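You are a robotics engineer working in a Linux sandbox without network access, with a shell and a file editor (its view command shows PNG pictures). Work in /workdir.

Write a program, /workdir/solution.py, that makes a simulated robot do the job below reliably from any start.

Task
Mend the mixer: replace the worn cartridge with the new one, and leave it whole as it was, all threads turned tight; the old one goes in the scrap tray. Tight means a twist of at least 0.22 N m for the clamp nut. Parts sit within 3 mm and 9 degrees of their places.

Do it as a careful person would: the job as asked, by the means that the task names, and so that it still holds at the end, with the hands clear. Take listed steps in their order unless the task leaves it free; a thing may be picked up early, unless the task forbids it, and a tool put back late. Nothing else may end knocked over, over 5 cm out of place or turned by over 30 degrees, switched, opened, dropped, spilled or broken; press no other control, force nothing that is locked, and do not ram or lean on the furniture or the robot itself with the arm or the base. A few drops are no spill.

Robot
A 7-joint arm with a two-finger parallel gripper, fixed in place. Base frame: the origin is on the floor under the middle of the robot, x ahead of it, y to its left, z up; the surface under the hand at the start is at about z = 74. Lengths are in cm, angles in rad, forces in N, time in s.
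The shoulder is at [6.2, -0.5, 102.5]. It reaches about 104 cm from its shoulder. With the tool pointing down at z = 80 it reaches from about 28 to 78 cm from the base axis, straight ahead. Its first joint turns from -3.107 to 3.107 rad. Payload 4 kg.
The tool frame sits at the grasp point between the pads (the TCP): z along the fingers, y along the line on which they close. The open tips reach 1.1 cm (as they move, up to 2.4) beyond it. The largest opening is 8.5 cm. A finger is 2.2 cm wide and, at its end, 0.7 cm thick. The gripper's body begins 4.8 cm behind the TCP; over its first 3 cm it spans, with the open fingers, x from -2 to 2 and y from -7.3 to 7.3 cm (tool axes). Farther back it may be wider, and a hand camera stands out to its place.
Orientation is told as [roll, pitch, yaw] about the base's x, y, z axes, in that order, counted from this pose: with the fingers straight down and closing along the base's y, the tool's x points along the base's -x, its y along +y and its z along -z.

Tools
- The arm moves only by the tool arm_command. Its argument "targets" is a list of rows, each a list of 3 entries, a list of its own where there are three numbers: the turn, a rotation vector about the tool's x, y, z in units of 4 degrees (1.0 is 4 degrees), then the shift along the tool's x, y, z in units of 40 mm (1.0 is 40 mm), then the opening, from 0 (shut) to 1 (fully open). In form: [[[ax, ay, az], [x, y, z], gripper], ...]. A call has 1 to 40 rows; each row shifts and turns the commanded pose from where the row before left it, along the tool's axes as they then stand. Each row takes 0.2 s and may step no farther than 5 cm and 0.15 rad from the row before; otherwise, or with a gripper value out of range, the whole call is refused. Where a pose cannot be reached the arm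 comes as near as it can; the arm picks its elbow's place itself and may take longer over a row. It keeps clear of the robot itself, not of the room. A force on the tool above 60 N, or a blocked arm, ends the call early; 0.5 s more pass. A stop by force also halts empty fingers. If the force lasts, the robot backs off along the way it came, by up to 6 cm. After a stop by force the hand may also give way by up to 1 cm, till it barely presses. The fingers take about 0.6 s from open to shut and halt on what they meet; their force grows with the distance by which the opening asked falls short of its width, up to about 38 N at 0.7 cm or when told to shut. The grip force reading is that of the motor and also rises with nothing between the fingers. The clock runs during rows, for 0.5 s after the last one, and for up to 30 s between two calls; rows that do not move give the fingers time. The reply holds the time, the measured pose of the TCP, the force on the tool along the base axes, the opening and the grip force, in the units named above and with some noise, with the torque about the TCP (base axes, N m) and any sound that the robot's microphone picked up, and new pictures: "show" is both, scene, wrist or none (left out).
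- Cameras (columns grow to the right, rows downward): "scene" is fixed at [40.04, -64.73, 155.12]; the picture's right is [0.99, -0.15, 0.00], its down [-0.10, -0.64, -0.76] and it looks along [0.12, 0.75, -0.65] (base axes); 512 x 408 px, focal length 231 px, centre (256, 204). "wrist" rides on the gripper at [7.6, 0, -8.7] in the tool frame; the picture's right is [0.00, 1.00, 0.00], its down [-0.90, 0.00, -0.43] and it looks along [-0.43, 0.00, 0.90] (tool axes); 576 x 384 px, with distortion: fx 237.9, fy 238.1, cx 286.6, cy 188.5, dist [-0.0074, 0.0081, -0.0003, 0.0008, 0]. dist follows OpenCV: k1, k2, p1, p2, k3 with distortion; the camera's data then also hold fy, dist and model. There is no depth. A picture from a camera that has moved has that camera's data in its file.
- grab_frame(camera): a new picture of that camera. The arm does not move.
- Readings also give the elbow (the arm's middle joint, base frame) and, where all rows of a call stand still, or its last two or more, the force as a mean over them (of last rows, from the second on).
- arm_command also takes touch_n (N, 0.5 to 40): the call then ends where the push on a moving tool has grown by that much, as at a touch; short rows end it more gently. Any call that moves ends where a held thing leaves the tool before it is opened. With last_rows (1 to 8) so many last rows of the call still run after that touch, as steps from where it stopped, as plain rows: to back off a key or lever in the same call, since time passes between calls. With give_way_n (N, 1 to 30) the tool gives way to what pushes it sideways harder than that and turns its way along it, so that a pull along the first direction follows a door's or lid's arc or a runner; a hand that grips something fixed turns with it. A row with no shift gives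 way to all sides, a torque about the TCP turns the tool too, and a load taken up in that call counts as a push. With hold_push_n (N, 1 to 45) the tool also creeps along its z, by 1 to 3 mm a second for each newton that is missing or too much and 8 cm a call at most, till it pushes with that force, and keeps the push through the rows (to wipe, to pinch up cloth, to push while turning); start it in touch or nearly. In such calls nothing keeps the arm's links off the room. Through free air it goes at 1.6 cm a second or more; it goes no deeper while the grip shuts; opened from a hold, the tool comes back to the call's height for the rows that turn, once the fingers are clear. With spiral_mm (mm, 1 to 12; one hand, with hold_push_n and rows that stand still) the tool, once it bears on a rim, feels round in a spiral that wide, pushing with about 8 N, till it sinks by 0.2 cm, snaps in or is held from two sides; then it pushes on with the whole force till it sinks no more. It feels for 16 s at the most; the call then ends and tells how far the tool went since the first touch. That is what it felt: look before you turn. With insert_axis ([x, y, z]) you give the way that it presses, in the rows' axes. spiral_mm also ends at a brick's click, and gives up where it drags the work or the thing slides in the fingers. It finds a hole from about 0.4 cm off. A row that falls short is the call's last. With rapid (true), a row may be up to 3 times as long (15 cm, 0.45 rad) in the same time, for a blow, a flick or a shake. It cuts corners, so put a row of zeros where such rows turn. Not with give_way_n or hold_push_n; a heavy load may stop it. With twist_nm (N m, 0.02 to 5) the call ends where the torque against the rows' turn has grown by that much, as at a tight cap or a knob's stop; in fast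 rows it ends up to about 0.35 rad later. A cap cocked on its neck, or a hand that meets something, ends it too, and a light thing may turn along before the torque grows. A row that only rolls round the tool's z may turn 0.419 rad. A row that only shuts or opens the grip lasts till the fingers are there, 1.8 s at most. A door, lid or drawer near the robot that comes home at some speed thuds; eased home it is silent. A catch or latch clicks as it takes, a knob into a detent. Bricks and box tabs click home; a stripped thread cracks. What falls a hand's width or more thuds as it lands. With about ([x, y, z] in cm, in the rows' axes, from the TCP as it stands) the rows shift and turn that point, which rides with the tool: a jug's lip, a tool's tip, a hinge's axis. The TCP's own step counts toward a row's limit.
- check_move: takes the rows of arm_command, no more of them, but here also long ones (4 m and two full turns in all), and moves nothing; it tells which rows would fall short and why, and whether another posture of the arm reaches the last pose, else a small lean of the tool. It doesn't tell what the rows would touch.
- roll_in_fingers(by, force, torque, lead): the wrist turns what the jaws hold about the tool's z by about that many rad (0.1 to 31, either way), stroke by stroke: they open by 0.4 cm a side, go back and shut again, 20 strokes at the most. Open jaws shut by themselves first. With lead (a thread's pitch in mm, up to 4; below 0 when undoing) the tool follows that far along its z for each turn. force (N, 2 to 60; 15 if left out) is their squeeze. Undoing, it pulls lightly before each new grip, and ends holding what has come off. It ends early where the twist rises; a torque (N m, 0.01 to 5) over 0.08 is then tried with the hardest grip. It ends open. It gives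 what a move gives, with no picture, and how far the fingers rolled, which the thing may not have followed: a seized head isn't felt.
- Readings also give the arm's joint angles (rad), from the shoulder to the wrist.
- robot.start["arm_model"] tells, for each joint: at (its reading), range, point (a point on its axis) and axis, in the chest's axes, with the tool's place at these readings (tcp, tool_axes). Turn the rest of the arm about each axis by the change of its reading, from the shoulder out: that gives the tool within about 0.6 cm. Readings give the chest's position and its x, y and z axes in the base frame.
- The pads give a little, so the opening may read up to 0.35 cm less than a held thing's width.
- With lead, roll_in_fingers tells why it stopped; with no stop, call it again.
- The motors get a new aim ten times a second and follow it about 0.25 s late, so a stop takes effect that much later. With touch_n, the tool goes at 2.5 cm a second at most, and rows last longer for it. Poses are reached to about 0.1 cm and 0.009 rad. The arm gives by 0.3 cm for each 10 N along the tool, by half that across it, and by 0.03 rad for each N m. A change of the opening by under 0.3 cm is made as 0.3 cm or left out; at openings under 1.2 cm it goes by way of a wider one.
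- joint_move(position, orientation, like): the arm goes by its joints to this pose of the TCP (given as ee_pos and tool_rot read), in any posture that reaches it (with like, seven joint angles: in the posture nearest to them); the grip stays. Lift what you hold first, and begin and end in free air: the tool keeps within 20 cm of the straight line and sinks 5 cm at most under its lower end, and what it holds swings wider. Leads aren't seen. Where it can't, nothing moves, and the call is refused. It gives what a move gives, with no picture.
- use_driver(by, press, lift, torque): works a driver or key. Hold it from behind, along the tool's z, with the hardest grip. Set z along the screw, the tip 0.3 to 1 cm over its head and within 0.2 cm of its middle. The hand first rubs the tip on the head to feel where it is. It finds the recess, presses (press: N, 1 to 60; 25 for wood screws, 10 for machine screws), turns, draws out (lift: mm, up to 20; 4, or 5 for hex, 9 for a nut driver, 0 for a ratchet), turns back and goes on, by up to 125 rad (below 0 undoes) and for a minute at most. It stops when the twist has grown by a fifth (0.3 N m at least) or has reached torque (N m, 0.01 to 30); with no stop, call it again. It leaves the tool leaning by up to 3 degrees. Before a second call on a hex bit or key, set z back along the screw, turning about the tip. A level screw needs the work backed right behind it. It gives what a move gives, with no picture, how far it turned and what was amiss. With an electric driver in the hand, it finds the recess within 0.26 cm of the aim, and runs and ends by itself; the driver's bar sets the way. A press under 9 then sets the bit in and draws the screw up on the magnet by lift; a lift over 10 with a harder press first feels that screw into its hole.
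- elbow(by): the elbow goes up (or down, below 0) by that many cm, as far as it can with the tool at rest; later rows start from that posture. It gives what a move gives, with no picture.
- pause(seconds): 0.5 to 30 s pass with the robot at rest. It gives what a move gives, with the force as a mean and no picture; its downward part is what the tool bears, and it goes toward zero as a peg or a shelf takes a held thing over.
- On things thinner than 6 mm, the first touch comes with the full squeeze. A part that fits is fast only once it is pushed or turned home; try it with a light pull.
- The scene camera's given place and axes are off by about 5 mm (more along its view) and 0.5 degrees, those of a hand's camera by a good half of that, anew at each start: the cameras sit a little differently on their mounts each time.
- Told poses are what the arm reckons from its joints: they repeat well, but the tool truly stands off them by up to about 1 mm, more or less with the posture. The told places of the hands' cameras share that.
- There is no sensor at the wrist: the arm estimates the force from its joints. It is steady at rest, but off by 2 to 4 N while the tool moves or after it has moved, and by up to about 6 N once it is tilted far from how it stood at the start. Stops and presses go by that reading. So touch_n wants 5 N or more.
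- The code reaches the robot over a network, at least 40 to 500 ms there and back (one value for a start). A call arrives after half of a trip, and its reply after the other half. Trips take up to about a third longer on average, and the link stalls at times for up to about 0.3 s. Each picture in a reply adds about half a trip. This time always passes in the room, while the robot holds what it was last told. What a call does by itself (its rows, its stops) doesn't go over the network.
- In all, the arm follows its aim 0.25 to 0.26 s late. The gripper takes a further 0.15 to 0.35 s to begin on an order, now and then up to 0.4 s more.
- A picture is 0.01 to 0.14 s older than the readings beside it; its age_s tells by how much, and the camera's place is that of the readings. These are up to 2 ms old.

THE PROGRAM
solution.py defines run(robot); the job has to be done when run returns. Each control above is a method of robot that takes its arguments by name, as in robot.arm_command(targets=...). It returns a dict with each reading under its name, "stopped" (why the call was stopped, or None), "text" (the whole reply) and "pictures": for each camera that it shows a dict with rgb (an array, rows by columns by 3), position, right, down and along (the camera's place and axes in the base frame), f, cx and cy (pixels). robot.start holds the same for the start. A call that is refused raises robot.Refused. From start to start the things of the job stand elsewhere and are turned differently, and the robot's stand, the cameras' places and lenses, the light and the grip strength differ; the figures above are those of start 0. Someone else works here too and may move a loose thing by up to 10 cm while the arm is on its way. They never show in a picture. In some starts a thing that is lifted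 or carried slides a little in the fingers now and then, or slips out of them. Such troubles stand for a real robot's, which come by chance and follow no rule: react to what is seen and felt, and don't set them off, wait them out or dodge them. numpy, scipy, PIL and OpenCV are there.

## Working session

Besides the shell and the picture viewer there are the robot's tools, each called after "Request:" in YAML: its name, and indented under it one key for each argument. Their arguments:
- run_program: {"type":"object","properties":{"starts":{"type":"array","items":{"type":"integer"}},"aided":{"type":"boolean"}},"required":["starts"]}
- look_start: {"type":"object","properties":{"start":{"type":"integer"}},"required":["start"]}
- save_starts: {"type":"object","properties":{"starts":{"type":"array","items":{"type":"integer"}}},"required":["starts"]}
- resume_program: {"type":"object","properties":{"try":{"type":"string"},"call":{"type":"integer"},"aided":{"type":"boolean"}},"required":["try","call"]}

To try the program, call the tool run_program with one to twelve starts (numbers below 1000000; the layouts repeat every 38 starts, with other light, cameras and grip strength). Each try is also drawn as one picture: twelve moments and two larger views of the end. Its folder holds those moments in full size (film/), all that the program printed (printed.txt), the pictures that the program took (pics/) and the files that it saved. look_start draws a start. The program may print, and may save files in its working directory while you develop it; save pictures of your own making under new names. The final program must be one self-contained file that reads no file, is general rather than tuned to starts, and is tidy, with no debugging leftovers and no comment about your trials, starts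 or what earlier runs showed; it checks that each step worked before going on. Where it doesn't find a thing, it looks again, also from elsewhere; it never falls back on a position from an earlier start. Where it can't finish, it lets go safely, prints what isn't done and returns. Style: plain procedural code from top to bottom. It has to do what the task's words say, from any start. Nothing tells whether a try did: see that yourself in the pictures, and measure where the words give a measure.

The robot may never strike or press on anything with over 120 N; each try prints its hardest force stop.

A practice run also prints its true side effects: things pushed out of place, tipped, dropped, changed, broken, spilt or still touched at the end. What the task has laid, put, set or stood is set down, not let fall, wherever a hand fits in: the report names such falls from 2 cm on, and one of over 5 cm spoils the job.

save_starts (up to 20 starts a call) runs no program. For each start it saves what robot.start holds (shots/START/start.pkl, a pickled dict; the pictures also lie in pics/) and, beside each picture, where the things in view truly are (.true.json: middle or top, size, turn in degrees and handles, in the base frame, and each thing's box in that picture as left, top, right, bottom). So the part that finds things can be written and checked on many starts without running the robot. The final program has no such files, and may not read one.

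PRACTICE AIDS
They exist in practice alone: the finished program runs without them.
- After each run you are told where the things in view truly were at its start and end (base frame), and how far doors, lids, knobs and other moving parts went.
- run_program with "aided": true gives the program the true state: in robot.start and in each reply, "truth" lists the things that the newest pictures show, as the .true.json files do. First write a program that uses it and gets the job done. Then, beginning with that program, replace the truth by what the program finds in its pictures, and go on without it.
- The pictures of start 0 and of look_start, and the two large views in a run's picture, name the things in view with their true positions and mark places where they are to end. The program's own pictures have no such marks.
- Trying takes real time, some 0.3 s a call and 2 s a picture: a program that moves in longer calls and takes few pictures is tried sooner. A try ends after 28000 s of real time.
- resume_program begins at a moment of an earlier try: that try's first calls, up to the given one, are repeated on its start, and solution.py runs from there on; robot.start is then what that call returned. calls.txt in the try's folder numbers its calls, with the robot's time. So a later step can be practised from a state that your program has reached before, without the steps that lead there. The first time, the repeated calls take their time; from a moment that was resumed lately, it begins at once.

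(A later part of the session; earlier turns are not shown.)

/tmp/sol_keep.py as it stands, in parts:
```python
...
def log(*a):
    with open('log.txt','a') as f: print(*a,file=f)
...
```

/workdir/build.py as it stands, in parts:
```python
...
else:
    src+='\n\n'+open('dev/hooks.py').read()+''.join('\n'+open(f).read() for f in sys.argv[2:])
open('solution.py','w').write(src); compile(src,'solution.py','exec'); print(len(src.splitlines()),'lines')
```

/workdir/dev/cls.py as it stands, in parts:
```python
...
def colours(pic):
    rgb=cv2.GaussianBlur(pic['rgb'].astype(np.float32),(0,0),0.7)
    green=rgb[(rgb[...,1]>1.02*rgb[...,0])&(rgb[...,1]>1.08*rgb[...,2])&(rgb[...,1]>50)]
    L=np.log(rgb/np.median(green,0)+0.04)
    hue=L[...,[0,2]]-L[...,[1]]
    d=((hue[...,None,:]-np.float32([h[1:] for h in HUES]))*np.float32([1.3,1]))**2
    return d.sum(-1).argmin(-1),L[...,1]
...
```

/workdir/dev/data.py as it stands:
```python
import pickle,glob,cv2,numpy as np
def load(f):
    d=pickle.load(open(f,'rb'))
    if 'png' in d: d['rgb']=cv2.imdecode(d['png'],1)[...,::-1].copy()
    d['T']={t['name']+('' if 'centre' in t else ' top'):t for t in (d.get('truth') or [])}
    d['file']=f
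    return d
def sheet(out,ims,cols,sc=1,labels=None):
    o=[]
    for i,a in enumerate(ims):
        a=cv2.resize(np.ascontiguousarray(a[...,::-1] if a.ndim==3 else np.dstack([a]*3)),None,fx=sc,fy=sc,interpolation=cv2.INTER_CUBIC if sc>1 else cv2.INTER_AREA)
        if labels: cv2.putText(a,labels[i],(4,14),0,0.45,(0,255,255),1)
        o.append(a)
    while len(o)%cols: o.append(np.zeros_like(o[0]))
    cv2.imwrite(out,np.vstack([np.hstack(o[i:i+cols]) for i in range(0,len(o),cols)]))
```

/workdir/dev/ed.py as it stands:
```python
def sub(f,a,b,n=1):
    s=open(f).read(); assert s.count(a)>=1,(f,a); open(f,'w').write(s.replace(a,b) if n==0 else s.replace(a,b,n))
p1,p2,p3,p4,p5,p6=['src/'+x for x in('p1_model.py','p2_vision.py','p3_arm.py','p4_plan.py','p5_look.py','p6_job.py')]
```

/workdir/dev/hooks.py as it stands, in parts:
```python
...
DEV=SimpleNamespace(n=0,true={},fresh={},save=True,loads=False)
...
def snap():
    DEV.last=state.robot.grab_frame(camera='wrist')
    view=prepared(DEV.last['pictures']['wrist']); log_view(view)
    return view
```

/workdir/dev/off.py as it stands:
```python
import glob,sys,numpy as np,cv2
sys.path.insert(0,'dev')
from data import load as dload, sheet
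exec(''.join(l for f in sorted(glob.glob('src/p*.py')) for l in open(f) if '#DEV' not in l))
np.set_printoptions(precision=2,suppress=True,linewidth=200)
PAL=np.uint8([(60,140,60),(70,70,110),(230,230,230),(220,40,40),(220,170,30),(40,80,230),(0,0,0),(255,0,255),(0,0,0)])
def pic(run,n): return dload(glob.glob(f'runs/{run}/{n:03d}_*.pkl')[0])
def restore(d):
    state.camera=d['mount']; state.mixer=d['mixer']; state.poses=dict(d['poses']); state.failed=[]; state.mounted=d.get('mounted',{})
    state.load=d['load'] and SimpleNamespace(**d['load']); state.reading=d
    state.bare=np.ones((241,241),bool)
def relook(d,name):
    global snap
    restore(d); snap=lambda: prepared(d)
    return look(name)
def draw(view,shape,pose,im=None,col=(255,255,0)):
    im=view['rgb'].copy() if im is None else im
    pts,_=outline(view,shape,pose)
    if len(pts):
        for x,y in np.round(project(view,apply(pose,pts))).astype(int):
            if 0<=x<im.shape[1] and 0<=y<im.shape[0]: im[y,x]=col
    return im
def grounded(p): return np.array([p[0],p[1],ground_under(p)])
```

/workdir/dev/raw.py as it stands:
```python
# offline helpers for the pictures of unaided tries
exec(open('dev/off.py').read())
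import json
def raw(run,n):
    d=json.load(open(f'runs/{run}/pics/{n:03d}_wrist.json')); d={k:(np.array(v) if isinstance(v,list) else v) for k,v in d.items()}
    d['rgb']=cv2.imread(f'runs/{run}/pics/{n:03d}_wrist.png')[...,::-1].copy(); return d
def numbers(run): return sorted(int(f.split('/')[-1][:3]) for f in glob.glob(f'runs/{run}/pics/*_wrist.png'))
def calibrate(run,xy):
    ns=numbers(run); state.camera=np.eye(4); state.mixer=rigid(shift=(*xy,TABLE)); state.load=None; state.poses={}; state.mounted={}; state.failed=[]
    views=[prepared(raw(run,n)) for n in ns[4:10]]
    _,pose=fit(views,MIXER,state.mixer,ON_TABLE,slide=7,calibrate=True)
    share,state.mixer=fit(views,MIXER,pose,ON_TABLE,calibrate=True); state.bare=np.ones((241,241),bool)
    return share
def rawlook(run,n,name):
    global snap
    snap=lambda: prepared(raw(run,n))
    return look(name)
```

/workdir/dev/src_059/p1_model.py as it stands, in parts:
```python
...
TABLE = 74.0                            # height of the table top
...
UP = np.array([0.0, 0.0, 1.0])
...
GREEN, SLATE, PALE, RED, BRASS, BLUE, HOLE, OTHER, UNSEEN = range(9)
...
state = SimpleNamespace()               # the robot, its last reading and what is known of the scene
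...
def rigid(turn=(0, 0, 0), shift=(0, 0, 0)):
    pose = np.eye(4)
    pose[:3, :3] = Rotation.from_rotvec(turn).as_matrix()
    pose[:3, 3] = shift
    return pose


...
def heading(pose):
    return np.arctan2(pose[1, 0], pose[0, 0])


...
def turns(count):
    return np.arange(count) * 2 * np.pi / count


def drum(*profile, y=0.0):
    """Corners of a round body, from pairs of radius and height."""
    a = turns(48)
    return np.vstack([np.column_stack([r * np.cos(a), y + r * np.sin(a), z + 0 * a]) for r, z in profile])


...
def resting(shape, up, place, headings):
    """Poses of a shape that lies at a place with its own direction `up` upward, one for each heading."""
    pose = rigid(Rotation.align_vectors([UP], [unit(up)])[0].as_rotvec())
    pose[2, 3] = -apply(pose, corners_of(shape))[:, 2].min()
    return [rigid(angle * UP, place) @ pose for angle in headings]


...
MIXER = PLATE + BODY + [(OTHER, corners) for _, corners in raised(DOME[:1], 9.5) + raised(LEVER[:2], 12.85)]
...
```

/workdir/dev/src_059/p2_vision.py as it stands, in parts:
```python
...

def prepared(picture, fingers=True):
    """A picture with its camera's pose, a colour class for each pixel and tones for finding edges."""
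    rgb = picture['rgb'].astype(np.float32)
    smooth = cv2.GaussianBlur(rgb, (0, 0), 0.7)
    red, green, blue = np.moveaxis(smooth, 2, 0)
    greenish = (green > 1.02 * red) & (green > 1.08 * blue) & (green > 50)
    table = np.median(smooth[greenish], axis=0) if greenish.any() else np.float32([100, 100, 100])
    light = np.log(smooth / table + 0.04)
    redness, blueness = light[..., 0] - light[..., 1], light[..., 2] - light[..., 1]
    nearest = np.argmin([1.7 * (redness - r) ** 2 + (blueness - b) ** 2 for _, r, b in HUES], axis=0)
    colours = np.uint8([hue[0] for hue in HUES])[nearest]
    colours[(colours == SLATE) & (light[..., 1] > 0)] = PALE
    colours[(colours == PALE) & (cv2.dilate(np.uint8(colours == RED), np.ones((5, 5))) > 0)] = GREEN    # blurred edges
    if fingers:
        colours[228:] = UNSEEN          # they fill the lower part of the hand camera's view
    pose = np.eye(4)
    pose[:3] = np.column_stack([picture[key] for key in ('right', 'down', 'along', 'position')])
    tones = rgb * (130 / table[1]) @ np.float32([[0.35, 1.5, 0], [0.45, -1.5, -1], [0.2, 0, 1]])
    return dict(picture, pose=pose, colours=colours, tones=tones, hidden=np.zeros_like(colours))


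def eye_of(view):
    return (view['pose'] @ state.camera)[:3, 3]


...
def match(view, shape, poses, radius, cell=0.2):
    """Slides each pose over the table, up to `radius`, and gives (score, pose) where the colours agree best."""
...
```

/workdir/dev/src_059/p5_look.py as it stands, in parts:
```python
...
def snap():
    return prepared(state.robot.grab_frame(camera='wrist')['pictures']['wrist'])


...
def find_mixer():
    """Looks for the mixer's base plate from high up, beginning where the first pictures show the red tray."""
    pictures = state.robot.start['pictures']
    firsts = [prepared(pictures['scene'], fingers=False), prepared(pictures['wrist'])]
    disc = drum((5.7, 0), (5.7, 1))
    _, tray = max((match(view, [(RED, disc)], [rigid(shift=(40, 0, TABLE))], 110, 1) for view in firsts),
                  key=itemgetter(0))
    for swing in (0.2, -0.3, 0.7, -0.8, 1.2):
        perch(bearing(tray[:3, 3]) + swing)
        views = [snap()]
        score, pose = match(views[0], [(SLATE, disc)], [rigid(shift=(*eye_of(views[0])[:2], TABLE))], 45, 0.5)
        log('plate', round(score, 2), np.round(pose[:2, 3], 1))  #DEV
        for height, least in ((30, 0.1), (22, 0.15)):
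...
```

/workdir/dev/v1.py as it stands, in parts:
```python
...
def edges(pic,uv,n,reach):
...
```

Request:
run_program:
  starts: [8035,8036,8037,8038,8039,8040,8041,8042,8043,8044,8045,8046]

```text
start 8035: the program ran to its end; ended at 848 s after 297 calls; force stops 0; side effects: none; picture: runs/059_start8035/film.png
truly, at the start (base frame, cm): new cartridge middle [68.6, -16.2, 77.9], turned -70.0 degrees; mixer lever middle [64.7, 4.0, 88.6], turned -90.0 degrees; trim dome middle [67.5, 4.0, 85.2], turned -90.0 degrees; scrap tray top [65.5, -26.0, 74.4], turned -90.0 degrees
truly, at the end (base frame, cm): mixer lever middle [64.8, 4.1, 88.6], turned -90.0 degrees; trim dome middle [67.5, 4.0, 85.2], turned -91.0 degrees; worn cartridge middle [65.4, -26.1, 78.3], turned -120.0 degrees; scrap tray top [65.5, -26.0, 74.4], turned -90.0 degrees
Setback: the fingers have missed the limit ring.
The mixer is mended.

start 8036: the program ran to its end; ended at 753 s after 267 calls; force stops 0; side effects: none; picture: runs/059_start8036/film.png
truly, at the start (base frame, cm): new cartridge middle [64.5, -8.5, 77.9], turned 52.0 degrees; mixer lever middle [59.7, 4.0, 88.6], turned -90.0 degrees; trim dome middle [62.5, 4.0, 85.2], turned -90.0 degrees; scrap tray top [60.5, -26.0, 74.4], turned -90.0 degrees
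truly, at the end (base frame, cm): mixer lever middle [59.8, 4.1, 88.6], turned -90.0 degrees; trim dome middle [62.5, 4.0, 85.2], turned -91.0 degrees; worn cartridge middle [60.5, -26.1, 78.3], turned -120.0 degrees; scrap tray top [60.5, -26.0, 74.4], turned -90.0 degrees; mixer leaflet middle [81.2, -0.5, 87.3], turned -84.0 degrees; scrap tray middle [60.5, -26.0, 75.5], turned -90.0 degrees
The mixer is mended.

start 8037: the program ran to its end; ended at 766 s after 266 calls; force stops 0; side effects: none; picture: runs/059_start8037/film.png
truly, at the start (base frame, cm): new cartridge middle [67.1, -8.2, 77.9], turned -84.0 degrees; mixer lever middle [64.7, 4.0, 88.6], turned -90.0 degrees; trim dome middle [67.5, 4.0, 85.2], turned -90.0 degrees; scrap tray top [65.5, -26.0, 74.4], turned -90.0 degrees
truly, at the end (base frame, cm): mixer lever middle [64.8, 4.0, 88.6], turned -90.0 degrees; trim dome middle [67.5, 4.0, 85.2], turned -90.0 degrees; worn cartridge middle [65.5, -26.1, 78.3], turned -120.0 degrees; scrap tray top [65.5, -26.0, 74.4], turned -90.0 degrees
The mixer is mended.

start 8038: the program ran to its end; ended at 491 s after 287 calls; force stops 0; side effects: none; picture: runs/059_start8038/film.png
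truly, at the start (base frame, cm): new cartridge middle [9.0, -48.7, 77.9], turned -100.0 degrees; mixer lever middle [19.0, -54.7, 88.6], turned 180.0 degrees; trim dome middle [19.0, -57.5, 85.2], turned 180.0 degrees; scrap tray top [4.0, -63.0, 74.4], turned 57.0 degrees
truly, at the end (base frame, cm): new cartridge middle [9.0, -48.7, 77.9], turned -100.0 degrees; mixer lever middle [19.0, -54.7, 88.6], turned 180.0 degrees; trim dome middle [19.0, -57.5, 85.2], turned 180.0 degrees; scrap tray top [4.0, -63.0, 74.4], turned 57.0 degrees; scrap tray middle [4.0, -63.0, 75.5], turned 57.0 degrees
Setback: the mixer is not in sight.
Setback: the mixer is not in sight.
Setback: the mixer is not in sight.
Setback: the mixer is not in sight.
Setback: the mixer is not in sight.
Setback: the mixer is not in sight.
Setback: the mixer is not in sight.
Setback: the mixer is not in sight.
Setback: the mixer is not in sight.
Setback: the mixer is not in sight.
Setback: the mixer is not in sight.
Setback: the mixer is not in sight.
Setback: the mixer is not in sight.
Setback: the mixer is not in sight.
Setback: the mixer is not in sight.
Not done: find the mixer, gauge its height, find the scrap tray, find the new cartridge, take off the lever, take off the trim dome, measure the opened mixer, take off the limit ring, unscrew the clamp nut, scrap the worn cartridge, fit the new cartridge, screw the clamp nut tight, fit the limit ring, fit the trim dome, fit the lever.

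start 8039: the program ran to its end; ended at 863 s after 286 calls; force stops 0; side effects: none; picture: runs/059_start8039/film.png
truly, at the start (base frame, cm): new cartridge middle [77.0, -4.4, 77.9], turned 147.0 degrees; mixer lever middle [59.7, 4.0, 88.6], turned -90.0 degrees; trim dome middle [62.5, 4.0, 85.2], turned -90.0 degrees; scrap tray top [60.9, -14.9, 74.4], turned 72.0 degrees; scrap tray middle [60.9, -14.9, 75.5], turned 72.0 degrees
truly, at the end (base frame, cm): mixer lever middle [59.8, 4.1, 88.6], turned -90.0 degrees; trim dome middle [62.5, 4.0, 85.2], turned -90.0 degrees; worn cartridge middle [60.9, -15.0, 78.3], turned -120.0 degrees; scrap tray top [60.9, -14.9, 74.4], turned 72.0 degrees; scrap tray middle [60.9, -14.9, 75.5], turned 72.0 degrees
The mixer is mended.

start 8040: the program ran to its end; ended at 1096 s after 382 calls; force stops 0; side effects: none; picture: runs/059_start8040/film.png
truly, at the start (base frame, cm): new cartridge middle [61.4, 12.4, 77.9], turned 102.0 degrees; mixer lever middle [69.7, 19.0, 88.6], turned -90.0 degrees; trim dome middle [72.5, 19.0, 85.2], turned -90.0 degrees; scrap tray top [70.5, -11.0, 74.4], turned -90.0 degrees
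truly, at the end (base frame, cm): mixer lever middle [69.8, 19.1, 88.6], turned -90.0 degrees; trim dome middle [72.5, 19.0, 85.2], turned -95.0 degrees; worn cartridge middle [70.6, -10.9, 78.3], turned -90.0 degrees; scrap tray top [70.5, -11.0, 74.4], turned -90.0 degrees
Setback: the new cartridge has slipped.
Setback: the trim dome has slipped.
The mixer is mended.

start 8041: the program ran to its end; ended at 1047 s after 352 calls; force stops 0; side effects: none; picture: runs/059_start8041/film.png
truly, at the start (base frame, cm): new cartridge middle [71.7, -1.0, 77.9], turned 87.0 degrees; mixer lever middle [69.7, 9.0, 88.6], turned -90.0 degrees; trim dome middle [72.5, 9.0, 85.2], turned -90.0 degrees; scrap tray top [61.9, -13.3, 74.4], turned -17.0 degrees
truly, at the end (base frame, cm): mixer lever middle [69.8, 9.0, 88.6], turned -90.0 degrees; trim dome middle [72.5, 9.0, 85.2], turned -91.0 degrees; worn cartridge middle [62.0, -13.5, 78.3], turned -150.0 degrees; scrap tray top [61.9, -13.3, 74.4], turned -17.0 degrees; scrap tray middle [61.9, -13.3, 75.5], turned -17.0 degrees
Setback: the worn cartridge has not come off.
Setback: the new cartridge has slipped.
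The mixer is mended.

start 8042: the program ran to its end; ended at 1099 s after 429 calls; force stops 0; side effects: none; picture: runs/059_start8042/film.png
truly, at the start (base frame, cm): new cartridge middle [61.4, -17.2, 77.9], turned -131.0 degrees; mixer lever middle [64.7, -1.0, 88.6], turned -90.0 degrees; trim dome middle [67.5, -1.0, 85.2], turned -90.0 degrees; scrap tray top [65.5, -31.0, 74.4], turned -90.0 degrees
truly, at the end (base frame, cm): mixer lever middle [64.8, -1.0, 88.6], turned -90.0 degrees; trim dome middle [67.5, -1.0, 85.2], turned -90.0 degrees; worn cartridge middle [65.7, -31.2, 78.3], turned -120.0 degrees; scrap tray top [65.5, -31.0, 74.4], turned -90.0 degrees
Setback: the lever has slipped.
Setback: the lever has slipped.
Setback: the lever has slipped.
The mixer is mended.

start 8043: the program ran to its end; ended at 866 s after 308 calls; force stops 0; side effects: none; picture: runs/059_start8043/film.png
truly, at the start (base frame, cm): new cartridge middle [49.1, -47.6, 77.9], turned 135.0 degrees; mixer lever middle [38.0, -53.6, 88.6], turned -135.0 degrees; trim dome middle [39.9, -55.5, 85.2], turned -135.0 degrees; scrap tray top [23.7, -59.7, 74.4], turned -116.0 degrees
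truly, at the end (base frame, cm): mixer lever middle [38.0, -53.6, 88.6], turned -135.0 degrees; trim dome middle [39.9, -55.5, 85.2], turned -135.0 degrees; worn cartridge middle [23.7, -60.0, 78.3], turned -135.0 degrees; scrap tray top [23.7, -59.7, 74.4], turned -116.0 degrees; scrap tray middle [23.7, -59.7, 75.5], turned -116.0 degrees
Setback: the worn cartridge has not come off.
The mixer is mended.

start 8044: the program ran to its end; ended at 1149 s after 401 calls; force stops 0; side effects: none; picture: runs/059_start8044/film.png
truly, at the start (base frame, cm): new cartridge middle [63.1, 4.9, 77.9], turned -141.0 degrees; mixer lever middle [69.7, 9.0, 88.6], turned -90.0 degrees; trim dome middle [72.5, 9.0, 85.2], turned -90.0 degrees; scrap tray top [73.4, -15.8, 74.4], turned 143.0 degrees
truly, at the end (base frame, cm): mixer lever middle [69.8, 9.0, 88.6], turned -90.0 degrees; trim dome middle [72.5, 9.0, 85.2], turned -93.0 degrees; worn cartridge middle [73.4, -15.7, 78.3], turned -60.0 degrees; scrap tray top [73.4, -15.8, 74.4], turned 143.0 degrees
Setback: the worn cartridge has not come off.
Setback: the clamp nut has slipped.
Setback: the fingers have missed the limit ring.
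The mixer is mended.

start 8045: the program ran to its end; ended at 925 s after 298 calls; force stops 0; side effects: none; picture: runs/059_start8045/film.png
truly, at the start (base frame, cm): new cartridge middle [60.8, 0.6, 77.9], turned 57.0 degrees; mixer lever middle [59.7, 14.0, 88.6], turned -90.0 degrees; trim dome middle [62.5, 14.0, 85.2], turned -90.0 degrees; scrap tray top [60.5, -16.0, 74.4], turned -90.0 degrees
truly, at the end (base frame, cm): mixer lever middle [59.8, 14.1, 88.6], turned -91.0 degrees; trim dome middle [62.5, 14.0, 85.2], turned -91.0 degrees; worn cartridge middle [59.6, -16.0, 78.3], turned -120.0 degrees; scrap tray top [60.5, -16.0, 74.4], turned -90.0 degrees; scrap tray middle [60.5, -16.0, 75.5], turned -90.0 degrees
Setback: the fingers have missed the limit ring.
The mixer is mended.

start 8046: the program ran to its end; ended at 803 s after 270 calls; force stops 0; side effects: none; picture: runs/059_start8046/film.png
truly, at the start (base frame, cm): new cartridge middle [57.3, -5.6, 77.9], turned -6.0 degrees; mixer lever middle [64.7, 4.0, 88.6], turned -90.0 degrees; trim dome middle [67.5, 4.0, 85.2], turned -90.0 degrees; scrap tray top [65.5, -26.0, 74.4], turned -90.0 degrees
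truly, at the end (base frame, cm): mixer lever middle [64.8, 4.0, 88.6], turned -90.0 degrees; trim dome middle [67.5, 4.0, 85.2], turned -90.0 degrees; worn cartridge middle [65.5, -26.2, 78.3], turned -120.0 degrees; scrap tray top [65.5, -26.0, 74.4], turned -90.0 degrees
The mixer is mended.
```

View /workdir/runs/059_start8038/film.png

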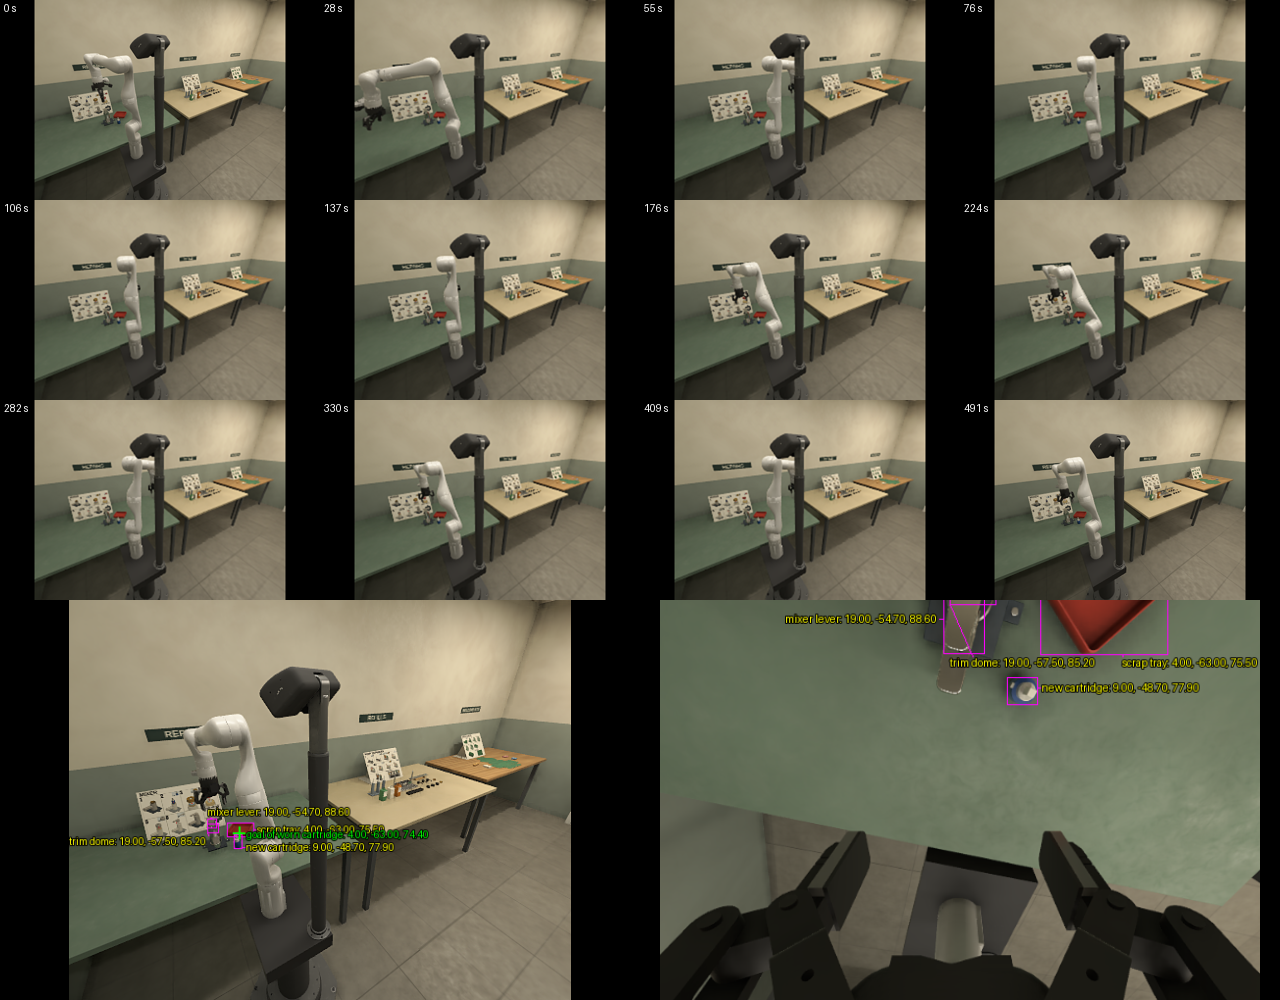

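```bash
cd /workdir && ls runs/059_start8038/pics | head -30; head -22 runs/059_start8038/calls.txt; cat dev/rawsheet.py; python dev/rawsheet.py 059_start8038:0:12
```

```text
000_scene.json
000_scene.png
000_wrist.json
000_wrist.png
003_wrist.json
003_wrist.png
005_wrist.json
005_wrist.png
007_wrist.json
007_wrist.png
010_wrist.json
010_wrist.png
013_wrist.json
013_wrist.png
015_wrist.json
015_wrist.png
018_wrist.json
018_wrist.png
020_wrist.json
020_wrist.png
023_wrist.json
023_wrist.png
025_wrist.json
025_wrist.png
027_wrist.json
027_wrist.png
030_wrist.json
030_wrist.png
032_wrist.json
032_wrist.png
1 6.5 s joint_move
2 6.8 s grab_frame
3 8.3 s arm_command
4 8.6 s grab_frame
5 11.4 s joint_move
6 11.7 s grab_frame
7 15.0 s joint_move
8 15.3 s grab_frame
9 17.6 s arm_command
10 17.9 s grab_frame
11 22.1 s joint_move
12 22.4 s grab_frame
13 28.0 s joint_move
14 28.3 s grab_frame
15 32.0 s arm_command
16 32.3 s grab_frame
17 35.1 s joint_move
18 35.4 s grab_frame
19 36.9 s arm_command
20 37.2 s grab_frame
21 39.1 s arm_command
22 39.4 s grab_frame
import sys,glob,cv2,numpy as np
fs=[]
for a in sys.argv[1:]:
    run,lo,hi=a.split(':')
    fs+=[f for f in sorted(glob.glob(f'runs/{run}/pics/*_wrist.png')) if int(lo)<=int(f.split('/')[-1][:3])<=int(hi)]
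ims=[]
for f in fs:
    im=cv2.resize(cv2.imread(f),None,fx=0.5,fy=0.5,interpolation=cv2.INTER_AREA)
    cv2.putText(im,f.split('/')[1][9:]+' '+f.split('/')[-1][:3],(3,14),0,0.5,(0,255,255),1); ims.append(im)
while len(ims)%5: ims.append(ims[0]*0)
cv2.imwrite('/tmp/a.png',np.vstack([np.hstack(ims[i:i+5]) for i in range(0,len(ims),5)]))
```

```bash
cd /workdir && cat > /tmp/t6.py <<'EOF'
exec(open('dev/raw.py').read())
run='059_start8038'; ns=numbers(run); state.camera=np.eye(4); ims=[]
disc = drum((5.7, 0), (5.7, 1))
for n in ns[1:13]:
    v=prepared(raw(run,n))
    s,p=match(v, [(SLATE, disc)], [rigid(shift=(*eye_of(v)[:2], TABLE))], 45, 0.5)
    s2,p2=match(v, MIXER, resting(MIXER, UP, (19,-57.5,74), turns(72)), 7, 0.25)
    print(n,eye_of(v),'plate %.2f'%s,p[:2,3],'mixer %.2f'%s2,p2[:2,3],round(heading(p2),2))
    if n in (3,5,20,23): ims.append(np.hstack([v['rgb'][:240],PAL[v['colours']][:240]]))
cv2.imwrite('/tmp/a.png',np.vstack(ims)[...,::-1])
EOF
python /tmp/t6.py
```

```text
3 [ 13.81 -52.24 119.59] plate 0.20 [ 16.28 -57.19] mixer 0.55 [ 19.4 -57.9] -1.57
5 [ 16.37 -57.22 112.61] plate 0.00 [  8.47 -45.87] mixer 0.01 [ 16.33 -52.15] -1.83
7 [-12.13 -49.5  119.56] plate 0.02 [  7.65 -49.99] mixer 0.02 [ 17.  -53.1] 1.22
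10 [ 38.03 -42.16 119.52] plate 0.34 [ 22.7 -57. ] mixer 0.51 [ 19.6 -57.7] -1.57
13 [ 22.7  -57.14 112.62] plate 0.00 [  6.41 -47.76] mixer 0.01 [ 16.71 -52.15] -1.92
15 [-33.67 -34.68 119.51] plate 0.00 [-78.18 -79.19] mixer 0.00 [ 13.4 -63.1] 0.0
18 [ 54.32 -21.74 119.55] plate 0.16 [ 26.63 -59.32] mixer 0.06 [ 19.6 -57.3] -1.57
20 [ 26.63 -59.42 112.49] plate 0.01 [  5.41 -47.58] mixer 0.01 [ 14.8  -55.21] -2.27
23 [ 13.87 -52.28 119.55] plate 0.20 [ 16.34 -57.23] mixer 0.48 [ 19.4 -57.7] -1.57
25 [ 16.54 -57.25 112.56] plate 0.19 [ 17.03 -57.25] mixer 0.53 [ 19.38 -57.69] -1.57
27 [ 18.88 -57.86 104.62] plate 0.01 [  6.58 -48.02] mixer 0.01 [ 14.79 -54.69] -2.44
30 [-12.07 -49.53 119.59] plate 0.01 [  7.71 -50.52] mixer 0.01 [ 17.  -53.7] 1.05
```

View /tmp/a.png

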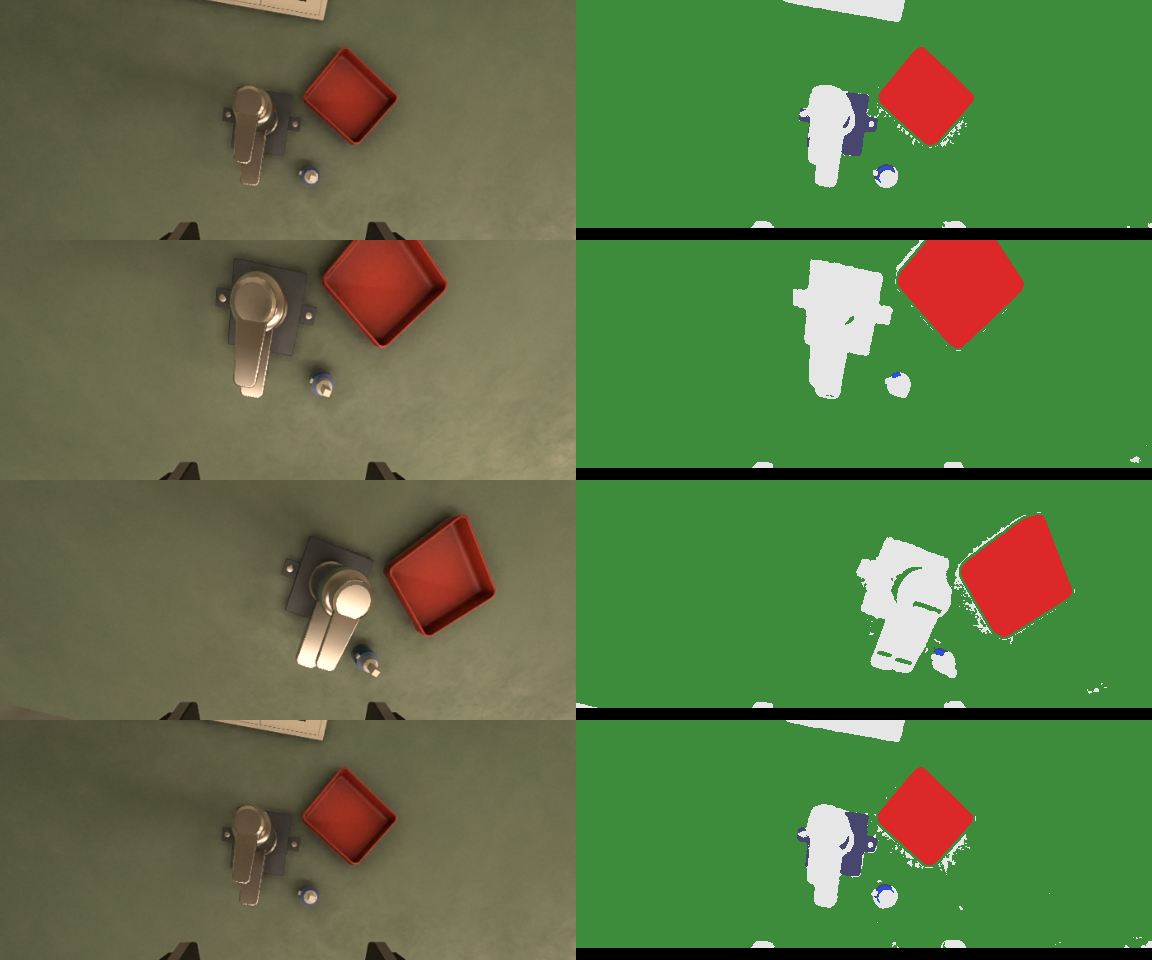

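```bash
cd /workdir && cat > dev/cast.py <<'EOF'
import glob,cv2,numpy as np,re,sys
from concurrent.futures import ProcessPoolExecutor
def lev(f,rows=228):
    im=cv2.GaussianBlur(cv2.imread(f)[...,::-1].astype(np.float32),(0,0),0.7)[:rows]
    g=np.log((im[...,1]+1)/(im[...,0]+1)); p=np.percentile(g,75); m=abs(g-p)<0.06
    t=np.median(im[m],axis=0); return p,m.mean(),np.log(t[1]/t[0]),np.log(t[1]/t[2]),t[1]
def one(d):
    fs=sorted(glob.glob(d+'/pics/*_wrist.png'))
    if len(fs)<20: return None
    a=np.array([lev(f) for f in fs[1:60:3]]); return d,lev(fs[0]),np.median(a,axis=0),a.min(0),a.max(0),lev(d+'/pics/000_scene.png',999)
runs={}
for d in sorted(glob.glob('runs/*')): 
    if glob.glob(d+'/pics/000_scene.png'): runs.setdefault(d.split('start')[1],[]).append(d)
with ProcessPoolExecutor() as ex: R=[r for r in ex.map(one,[v[-1] for v in runs.values()]) if r]
np.set_printoptions(precision=3,suppress=True,linewidth=200)
R.sort(key=lambda r:r[2][2]); print(len(R))
for r in R[:8]+R[-4:]: print(r[0],np.array(r[1]),r[2],'range',r[3][[2,4]],r[4][[2,4]],'scene',np.array(r[5])[:3])
print('start share',np.sort([r[1][1] for r in R])[:10]); print('start minus run',np.sort([r[1][0]-r[2][0] for r in R])[[0,1,2,3,-4,-3,-2,-1]])
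print('g/b',np.sort([r[2][3] for r in R])[[0,1,2,-3,-2,-1]],'bright',np.sort([r[2][4] for r in R])[[0,1,2,-3,-2,-1]]); print('scene share',np.sort([r[5][1] for r in R])[:10])
print('sd g/r',np.std([r[2][2] for r in R]),np.mean([r[2][2] for r in R]))
EOF
nproc; python dev/cast.py
```

```text
2
111
runs/059_start8038 [ -0.015   0.456  -0.011   0.317 108.843] [ -0.01    0.775  -0.011   0.319 108.283] range [-0.019 94.297] [ -0.005 119.226] scene [-0.059  0.762 -0.094]
runs/045_start7004 [  0.001   0.481   0.002   0.277 124.661] [  0.004   0.846   0.003   0.276 117.999] range [ -0.012 100.715] [  0.007 130.334] scene [0.053 0.388 0.063]
runs/037_start5048 [  0.014   0.945   0.001   0.257 142.409] [  0.006   0.83    0.007   0.264 137.678] range [ -0.022 118.524] [  0.016 153.629] scene [0.094 0.479 0.096]
runs/036_start5046 [  0.043   0.963   0.032   0.295 149.73 ] [  0.036   0.854   0.033   0.297 147.541] range [  0.022 124.973] [  0.043 168.256] scene [0.05  0.37  0.043]
runs/050_start8006 [  0.043   0.632   0.036   0.275 120.314] [  0.038   0.83    0.036   0.275 114.964] range [  0.021 100.512] [  0.043 125.851] scene [0.024 0.411 0.021]
runs/040_start6009 [  0.037   0.729   0.033   0.257 148.282] [  0.04    0.825   0.036   0.255 137.393] range [  0.013 124.92 ] [  0.046 158.323] scene [0.038 0.28  0.036]
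runs/045_start5007 [  0.063   0.801   0.058   0.245 122.908] [  0.058   0.878   0.055   0.245 113.701] range [  0.037 104.823] [  0.063 141.648] scene [0.043 0.288 0.037]
runs/059_start8046 [  0.063   0.692   0.062   0.255 119.699] [  0.06    0.802   0.058   0.251 111.662] range [ 0.042 99.612] [  0.066 129.01 ] scene [0.054 0.343 0.048]
runs/050_start8008 [  0.167   0.379   0.172   0.14  151.998] [  0.178   0.818   0.176   0.142 129.274] range [  0.159 112.384] [  0.182 145.108] scene [0.141 0.331 0.148]
runs/051_start8020 [  0.186   0.75    0.183   0.16  127.724] [  0.183   0.819   0.181   0.157 130.324] range [  0.162 119.551] [  0.187 152.948] scene [0.026 0.306 0.019]
runs/050_start8011 [  0.21    0.918   0.207   0.153 132.896] [  0.209   0.828   0.205   0.15  112.061] range [ 0.194 93.794] [  0.211 131.747] scene [0.095 0.388 0.102]
runs/043_start6003 [  0.218   0.973   0.211   0.128 115.989] [  0.214   0.819   0.214   0.128 107.109] range [ 0.127 83.23 ] [  0.223 119.195] scene [0.083 0.253 0.076]
start share [0.298 0.379 0.399 0.413 0.416 0.421 0.438 0.442 0.452 0.456]
start minus run [-0.021 -0.011 -0.008 -0.007  0.008  0.008  0.008  0.009]
g/b [0.128 0.128 0.142 0.297 0.298 0.319] bright [ 92.684  96.321  96.585 144.003 145.206 147.541]
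scene share [0.205 0.21  0.212 0.224 0.227 0.235 0.237 0.241 0.241 0.247]
sd g/r 0.03751714801009963 0.10587194214495285
```

```bash
cd /workdir && cat > dev/cast2.py <<'EOF'
import glob,cv2,numpy as np,re,sys
from concurrent.futures import ProcessPoolExecutor
def rd(f): return cv2.imread(f)[...,::-1].astype(np.float32)
def old(rgb):
    smooth = cv2.GaussianBlur(rgb, (0, 0), 0.7)
    red, green, blue = np.moveaxis(smooth, 2, 0)
    greenish = (green > 1.02 * red) & (green > 1.08 * blue) & (green > 50)
    return np.median(smooth[greenish], axis=0) if greenish.any() else np.float32([100, 100, 100])
def new(rgb, first):
    both = np.array([cv2.blur(np.float32(image), (5, 5))[::3, ::3] + 1 for image in (rgb, first)])
    greenness = np.where(both[..., 1] > 50, np.log(both[..., 1] / both[..., 0]), -1)
    table = abs(greenness - np.percentile(greenness, 90, method='nearest')) < 0.06
    return np.median(both[0][table[0]] if table[0].mean() > 0.05 else both[table], axis=0)-1, table.mean()
def one(d):
    fs=sorted(glob.glob(d+'/pics/*_wrist.png'))
    if len(fs)<20: return None
    first=rd(fs[0]); out=[]
    for f in fs[0:60:4]:
        im=rd(f); n,sh=new(im,first); l=np.log(n/old(im)); out.append([l[0]-l[1],l[2]-l[1],l[1],sh])
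    im=rd(d+'/pics/000_scene.png'); n,sh=new(im,im); l=np.log(n/old(im))
    return d,np.array(out),np.array([l[0]-l[1],l[2]-l[1],l[1],sh])
runs={}
for d in sorted(glob.glob('runs/*')): 
    if glob.glob(d+'/pics/000_scene.png'): runs.setdefault(d.split('start')[1],[]).append(d)
with ProcessPoolExecutor() as ex: R=[r for r in ex.map(one,[v[-1] for v in runs.values()]) if r]
np.set_printoptions(precision=3,suppress=True,linewidth=200)
R.sort(key=lambda r:-abs(r[1][:,:3]).max())
for r in R[:10]: print(r[0],r[1].min(0),r[1].max(0))
A=np.vstack([r[1] for r in R]); print(np.percentile(A,[0,1,50,99,100],axis=0))
print(np.percentile([r[2] for r in R],[0,5,50,95,100],axis=0))
EOF
python dev/cast2.py
```

```text
runs/059_start8038 [ 0.028 -0.173  0.02   0.361] [0.068 0.033 0.636 0.538]
runs/037_start5048 [ 0.009  0.007 -0.043  0.597] [0.039 0.046 0.39  0.698]
runs/036_start5046 [-0.001  0.001  0.013  0.625] [0.025 0.022 0.206 0.76 ]
runs/045_start7004 [ 0.015  0.005 -0.021  0.449] [0.032 0.025 0.126 0.592]
runs/040_start6009 [0.003 0.002 0.005 0.473] [0.02  0.016 0.094 0.598]
runs/043_start7003 [-0.044 -0.03  -0.003  0.358] [0.002 0.002 0.072 0.577]
runs/051_start8022 [-0.005 -0.004 -0.001  0.517] [0.005 0.007 0.064 0.67 ]
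runs/052_start8030 [-0.019 -0.013 -0.011  0.439] [0.002 0.003 0.058 0.59 ]
runs/050_start8011 [-0.054 -0.01  -0.044  0.58 ] [-0.002 -0.     0.034  0.683]
runs/043_start6003 [-0.05  -0.012 -0.025  0.508] [-0.001  0.001  0.05   0.732]
[[-0.054 -0.173 -0.044  0.302]
 [-0.018 -0.011 -0.014  0.403]
 [-0.001 -0.    -0.001  0.59 ]
 [ 0.031  0.016  0.128  0.721]
 [ 0.068  0.046  0.636  0.76 ]]
[[-0.069 -0.042 -0.022  0.123]
 [-0.053 -0.03  -0.007  0.145]
 [-0.027 -0.017  0.011  0.238]
 [ 0.001  0.001  0.073  0.307]
 [ 0.07   0.043  0.105  0.386]]
```

```bash
cd /workdir && cat > /tmp/e.py <<'EOF'
exec(open('dev/ed.py').read())
s=open(p2).read() if 'def prepared' in open(p2).read() else open(p1).read(); f=p2 if 'def prepared' in open(p2).read() else p1
a=s.index("def prepared("); b=s.index("    redness, blueness")
s=s[:a]+'''def table_colour(rgb, first):
    """The table's colour in a picture. It is the greenest large area in this one and the camera's first one."""
    both = np.array([cv2.blur(np.float32(image), (5, 5))[::3, ::3] for image in (rgb, first)])
    greenness = np.where(both[..., 1] > 50, both[..., 1] / (both[..., 0] + 1), 0)
    table = np.isclose(greenness, np.percentile(greenness, 90, method='nearest'), rtol=0.06)
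    return np.median(both[0][table[0]] if table[0].mean() > 0.05 else both[table], axis=0)


def prepared(reply, camera):
    """A picture with its camera's pose, a colour class for each pixel and tones for finding edges."""
    picture = reply['pictures'][camera]
    rgb = picture['rgb'].astype(np.float32)
    table = table_colour(rgb, state.robot.start['pictures'][camera]['rgb'])
    light = np.log(cv2.GaussianBlur(rgb, (0, 0), 0.7) / table + 0.04)
'''+s[b:]
open(f,'w').write(s)
sub(f,"""    if fingers:
        colours[228:] = UNSEEN          # they fill the lower part of the hand camera's view""","""    if camera == 'wrist':
        colours[228:] = UNSEEN          # the fingers fill the lower part of its view""")
sub(p5,"return prepared(state.robot.grab_frame(camera='wrist')['pictures']['wrist'])","return prepared(state.robot.grab_frame(camera='wrist'), 'wrist')")
sub(p5,"""    pictures = state.robot.start['pictures']
    firsts = [prepared(pictures['scene'], fingers=False), prepared(pictures['wrist'])]
""","""    firsts = [prepared(state.robot.start, camera) for camera in ('scene', 'wrist')]
""")
sub('dev/hooks.py',"prepared(DEV.last['pictures']['wrist'])","prepared(DEV.last,'wrist')")
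s=open('dev/off.py').read()
s=s.replace("def pic(run,n): return","""_prepared=prepared
def use_first(run):
    state.robot=SimpleNamespace(start={'pictures':{c:{'rgb':cv2.imread(f'{run}/pics/000_{c}.png')[...,::-1].copy()} for c in ('scene','wrist')}})
def prepared(d,camera='wrist'):
    if 'pictures' in d: return _prepared(d,camera)
    if not hasattr(state,'robot') or getattr(state.robot,'own',0): state.robot=SimpleNamespace(own=1,start={'pictures':{camera:d}})
    return _prepared({'pictures':{camera:d}},camera)
def pic(run,n): use_first('runs/'+run); return""")
open('dev/off.py','w').write(s)
sub('dev/raw.py',"def raw(run,n):\n","def raw(run,n):\n    use_first('runs/'+run)\n")
EOF
python /tmp/e.py && python /tmp/t6.py; ls shots | wc -l; ls shots/5 shots/5/pics
```

```text
3 [ 13.81 -52.24 119.59] plate 0.19 [ 16.78 -57.19] mixer 0.45 [ 19.4 -57.9] -1.57
5 [ 16.37 -57.22 112.61] plate 0.20 [ 18.34 -57.71] mixer 0.48 [ 19.38 -57.69] -1.57
7 [-12.13 -49.5  119.56] plate 0.38 [ 17.54 -57.41] mixer 0.29 [ 19.4 -57.9] -1.57
10 [ 38.03 -42.16 119.52] plate 0.32 [ 22.7 -57. ] mixer 0.38 [ 19.6 -57.7] -1.57
13 [ 22.7  -57.14 112.62] plate 0.19 [ 23.19 -57.63] mixer 0.48 [ 19.38 -57.69] -1.57
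15 [-33.67 -34.68 119.51] plate 0.00 [-78.18 -79.19] mixer 0.00 [ 13.4 -63.1] 0.0
18 [ 54.32 -21.74 119.55] plate 0.15 [ 26.63 -59.82] mixer 0.04 [ 19.6 -57.3] -1.57
20 [ 26.63 -59.42 112.49] plate 0.24 [ 21.69 -57.45] mixer 0.59 [ 19.38 -57.69] -1.57
23 [ 13.87 -52.28 119.55] plate 0.19 [ 16.84 -57.23] mixer 0.45 [ 19.4 -57.9] -1.57
25 [ 16.54 -57.25 112.56] plate 0.21 [ 18.02 -57.74] mixer 0.47 [ 19.38 -57.69] -1.57
27 [ 18.88 -57.86 104.62] plate 0.15 [ 18.88 -57.37] mixer 0.47 [ 19.35 -57.68] -1.57
30 [-12.07 -49.53 119.59] plate 0.37 [ 17.11 -57.44] mixer 0.21 [ 20.  -58.1] -0.87
38
shots/5:
pics
start.pkl

shots/5/pics:
000_scene.json
000_scene.png
000_scene.true.json
000_wrist.json
000_wrist.png
000_wrist.true.json
```

Request:
save_starts:
  starts: [9000,9001,9002,9003,9004,9005,9006,9007,9008,9009,9010,9011,9012,9013,9014,9015,9016,9017,9018,9019]

```text
shots/9000: start.pkl, pics/000_scene.true.json, pics/000_wrist.true.json
shots/9001: start.pkl, pics/000_scene.true.json, pics/000_wrist.true.json
shots/9002: start.pkl, pics/000_scene.true.json, pics/000_wrist.true.json
shots/9003: start.pkl, pics/000_scene.true.json, pics/000_wrist.true.json
shots/9004: start.pkl, pics/000_scene.true.json, pics/000_wrist.true.json
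shots/9005: start.pkl, pics/000_scene.true.json, pics/000_wrist.true.json
shots/9006: start.pkl, pics/000_scene.true.json, pics/000_wrist.true.json
shots/9007: start.pkl, pics/000_scene.true.json, pics/000_wrist.true.json
shots/9008: start.pkl, pics/000_scene.true.json, pics/000_wrist.true.json
shots/9009: start.pkl, pics/000_scene.true.json, pics/000_wrist.true.json
shots/9010: start.pkl, pics/000_scene.true.json, pics/000_wrist.true.json
shots/9011: start.pkl, pics/000_scene.true.json, pics/000_wrist.true.json
shots/9012: start.pkl, pics/000_scene.true.json, pics/000_wrist.true.json
shots/9013: start.pkl, pics/000_scene.true.json, pics/000_wrist.true.json
shots/9014: start.pkl, pics/000_scene.true.json, pics/000_wrist.true.json
shots/9015: start.pkl, pics/000_scene.true.json, pics/000_wrist.true.json
shots/9016: start.pkl, pics/000_scene.true.json, pics/000_wrist.true.json
shots/9017: start.pkl, pics/000_scene.true.json, pics/000_wrist.true.json
shots/9018: start.pkl, pics/000_scene.true.json, pics/000_wrist.true.json
shots/9019: start.pkl, pics/000_scene.true.json, pics/000_wrist.true.json
```

Request:
save_starts:
  starts: [9020,9021,9022,9023,9024,9025,9026,9027,9028,9029,9030,9031,9032,9033,9034,9035,9036,9037,9038,9039]

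```text
shots/9020: start.pkl, pics/000_scene.true.json, pics/000_wrist.true.json
shots/9021: start.pkl, pics/000_scene.true.json, pics/000_wrist.true.json
shots/9022: start.pkl, pics/000_scene.true.json, pics/000_wrist.true.json
shots/9023: start.pkl, pics/000_scene.true.json, pics/000_wrist.true.json
shots/9024: start.pkl, pics/000_scene.true.json, pics/000_wrist.true.json
shots/9025: start.pkl, pics/000_scene.true.json, pics/000_wrist.true.json
shots/9026: start.pkl, pics/000_scene.true.json, pics/000_wrist.true.json
shots/9027: start.pkl, pics/000_scene.true.json, pics/000_wrist.true.json
shots/9028: start.pkl, pics/000_scene.true.json, pics/000_wrist.true.json
shots/9029: start.pkl, pics/000_scene.true.json, pics/000_wrist.true.json
shots/9030: start.pkl, pics/000_scene.true.json, pics/000_wrist.true.json
shots/9031: start.pkl, pics/000_scene.true.json, pics/000_wrist.true.json
shots/9032: start.pkl, pics/000_scene.true.json, pics/000_wrist.true.json
shots/9033: start.pkl, pics/000_scene.true.json, pics/000_wrist.true.json
shots/9034: start.pkl, pics/000_scene.true.json, pics/000_wrist.true.json
shots/9035: start.pkl, pics/000_scene.true.json, pics/000_wrist.true.json
shots/9036: start.pkl, pics/000_scene.true.json, pics/000_wrist.true.json
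shots/9037: start.pkl, pics/000_scene.true.json, pics/000_wrist.true.json
shots/9038: start.pkl, pics/000_scene.true.json, pics/000_wrist.true.json
shots/9039: start.pkl, pics/000_scene.true.json, pics/000_wrist.true.json
```

Request:
save_starts:
  starts: [9040,9041,9042,9043,9044,9045,9046,9047,9048,9049,9050,9051,9052,9053,9054,9055,9056,9057,9058,9059]

```text
shots/9040: start.pkl, pics/000_scene.true.json, pics/000_wrist.true.json
shots/9041: start.pkl, pics/000_scene.true.json, pics/000_wrist.true.json
shots/9042: start.pkl, pics/000_scene.true.json, pics/000_wrist.true.json
shots/9043: start.pkl, pics/000_scene.true.json, pics/000_wrist.true.json
shots/9044: start.pkl, pics/000_scene.true.json, pics/000_wrist.true.json
shots/9045: start.pkl, pics/000_scene.true.json, pics/000_wrist.true.json
shots/9046: start.pkl, pics/000_scene.true.json, pics/000_wrist.true.json
shots/9047: start.pkl, pics/000_scene.true.json, pics/000_wrist.true.json
shots/9048: start.pkl, pics/000_scene.true.json, pics/000_wrist.true.json
shots/9049: start.pkl, pics/000_scene.true.json, pics/000_wrist.true.json
shots/9050: start.pkl, pics/000_scene.true.json, pics/000_wrist.true.json
shots/9051: start.pkl, pics/000_scene.true.json, pics/000_wrist.true.json
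shots/9052: start.pkl, pics/000_scene.true.json, pics/000_wrist.true.json
shots/9053: start.pkl, pics/000_scene.true.json, pics/000_wrist.true.json
shots/9054: start.pkl, pics/000_scene.true.json, pics/000_wrist.true.json
shots/9055: start.pkl, pics/000_scene.true.json, pics/000_wrist.true.json
shots/9056: start.pkl, pics/000_scene.true.json, pics/000_wrist.true.json
shots/9057: start.pkl, pics/000_scene.true.json, pics/000_wrist.true.json
shots/9058: start.pkl, pics/000_scene.true.json, pics/000_wrist.true.json
shots/9059: start.pkl, pics/000_scene.true.json, pics/000_wrist.true.json
```

Request:
save_starts:
  starts: [9060,9061,9062,9063,9064,9065,9066,9067,9068,9069,9070,9071,9072,9073,9074,9075,9076,9077,9078,9079]

```text
shots/9060: start.pkl, pics/000_scene.true.json, pics/000_wrist.true.json
shots/9061: start.pkl, pics/000_scene.true.json, pics/000_wrist.true.json
shots/9062: start.pkl, pics/000_scene.true.json, pics/000_wrist.true.json
shots/9063: start.pkl, pics/000_scene.true.json, pics/000_wrist.true.json
shots/9064: start.pkl, pics/000_scene.true.json, pics/000_wrist.true.json
shots/9065: start.pkl, pics/000_scene.true.json, pics/000_wrist.true.json
shots/9066: start.pkl, pics/000_scene.true.json, pics/000_wrist.true.json
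shots/9067: start.pkl, pics/000_scene.true.json, pics/000_wrist.true.json
shots/9068: start.pkl, pics/000_scene.true.json, pics/000_wrist.true.json
shots/9069: start.pkl, pics/000_scene.true.json, pics/000_wrist.true.json
shots/9070: start.pkl, pics/000_scene.true.json, pics/000_wrist.true.json
shots/9071: start.pkl, pics/000_scene.true.json, pics/000_wrist.true.json
shots/9072: start.pkl, pics/000_scene.true.json, pics/000_wrist.true.json
shots/9073: start.pkl, pics/000_scene.true.json, pics/000_wrist.true.json
shots/9074: start.pkl, pics/000_scene.true.json, pics/000_wrist.true.json
shots/9075: start.pkl, pics/000_scene.true.json, pics/000_wrist.true.json
shots/9076: start.pkl, pics/000_scene.true.json, pics/000_wrist.true.json
shots/9077: start.pkl, pics/000_scene.true.json, pics/000_wrist.true.json
shots/9078: start.pkl, pics/000_scene.true.json, pics/000_wrist.true.json
shots/9079: start.pkl, pics/000_scene.true.json, pics/000_wrist.true.json
```

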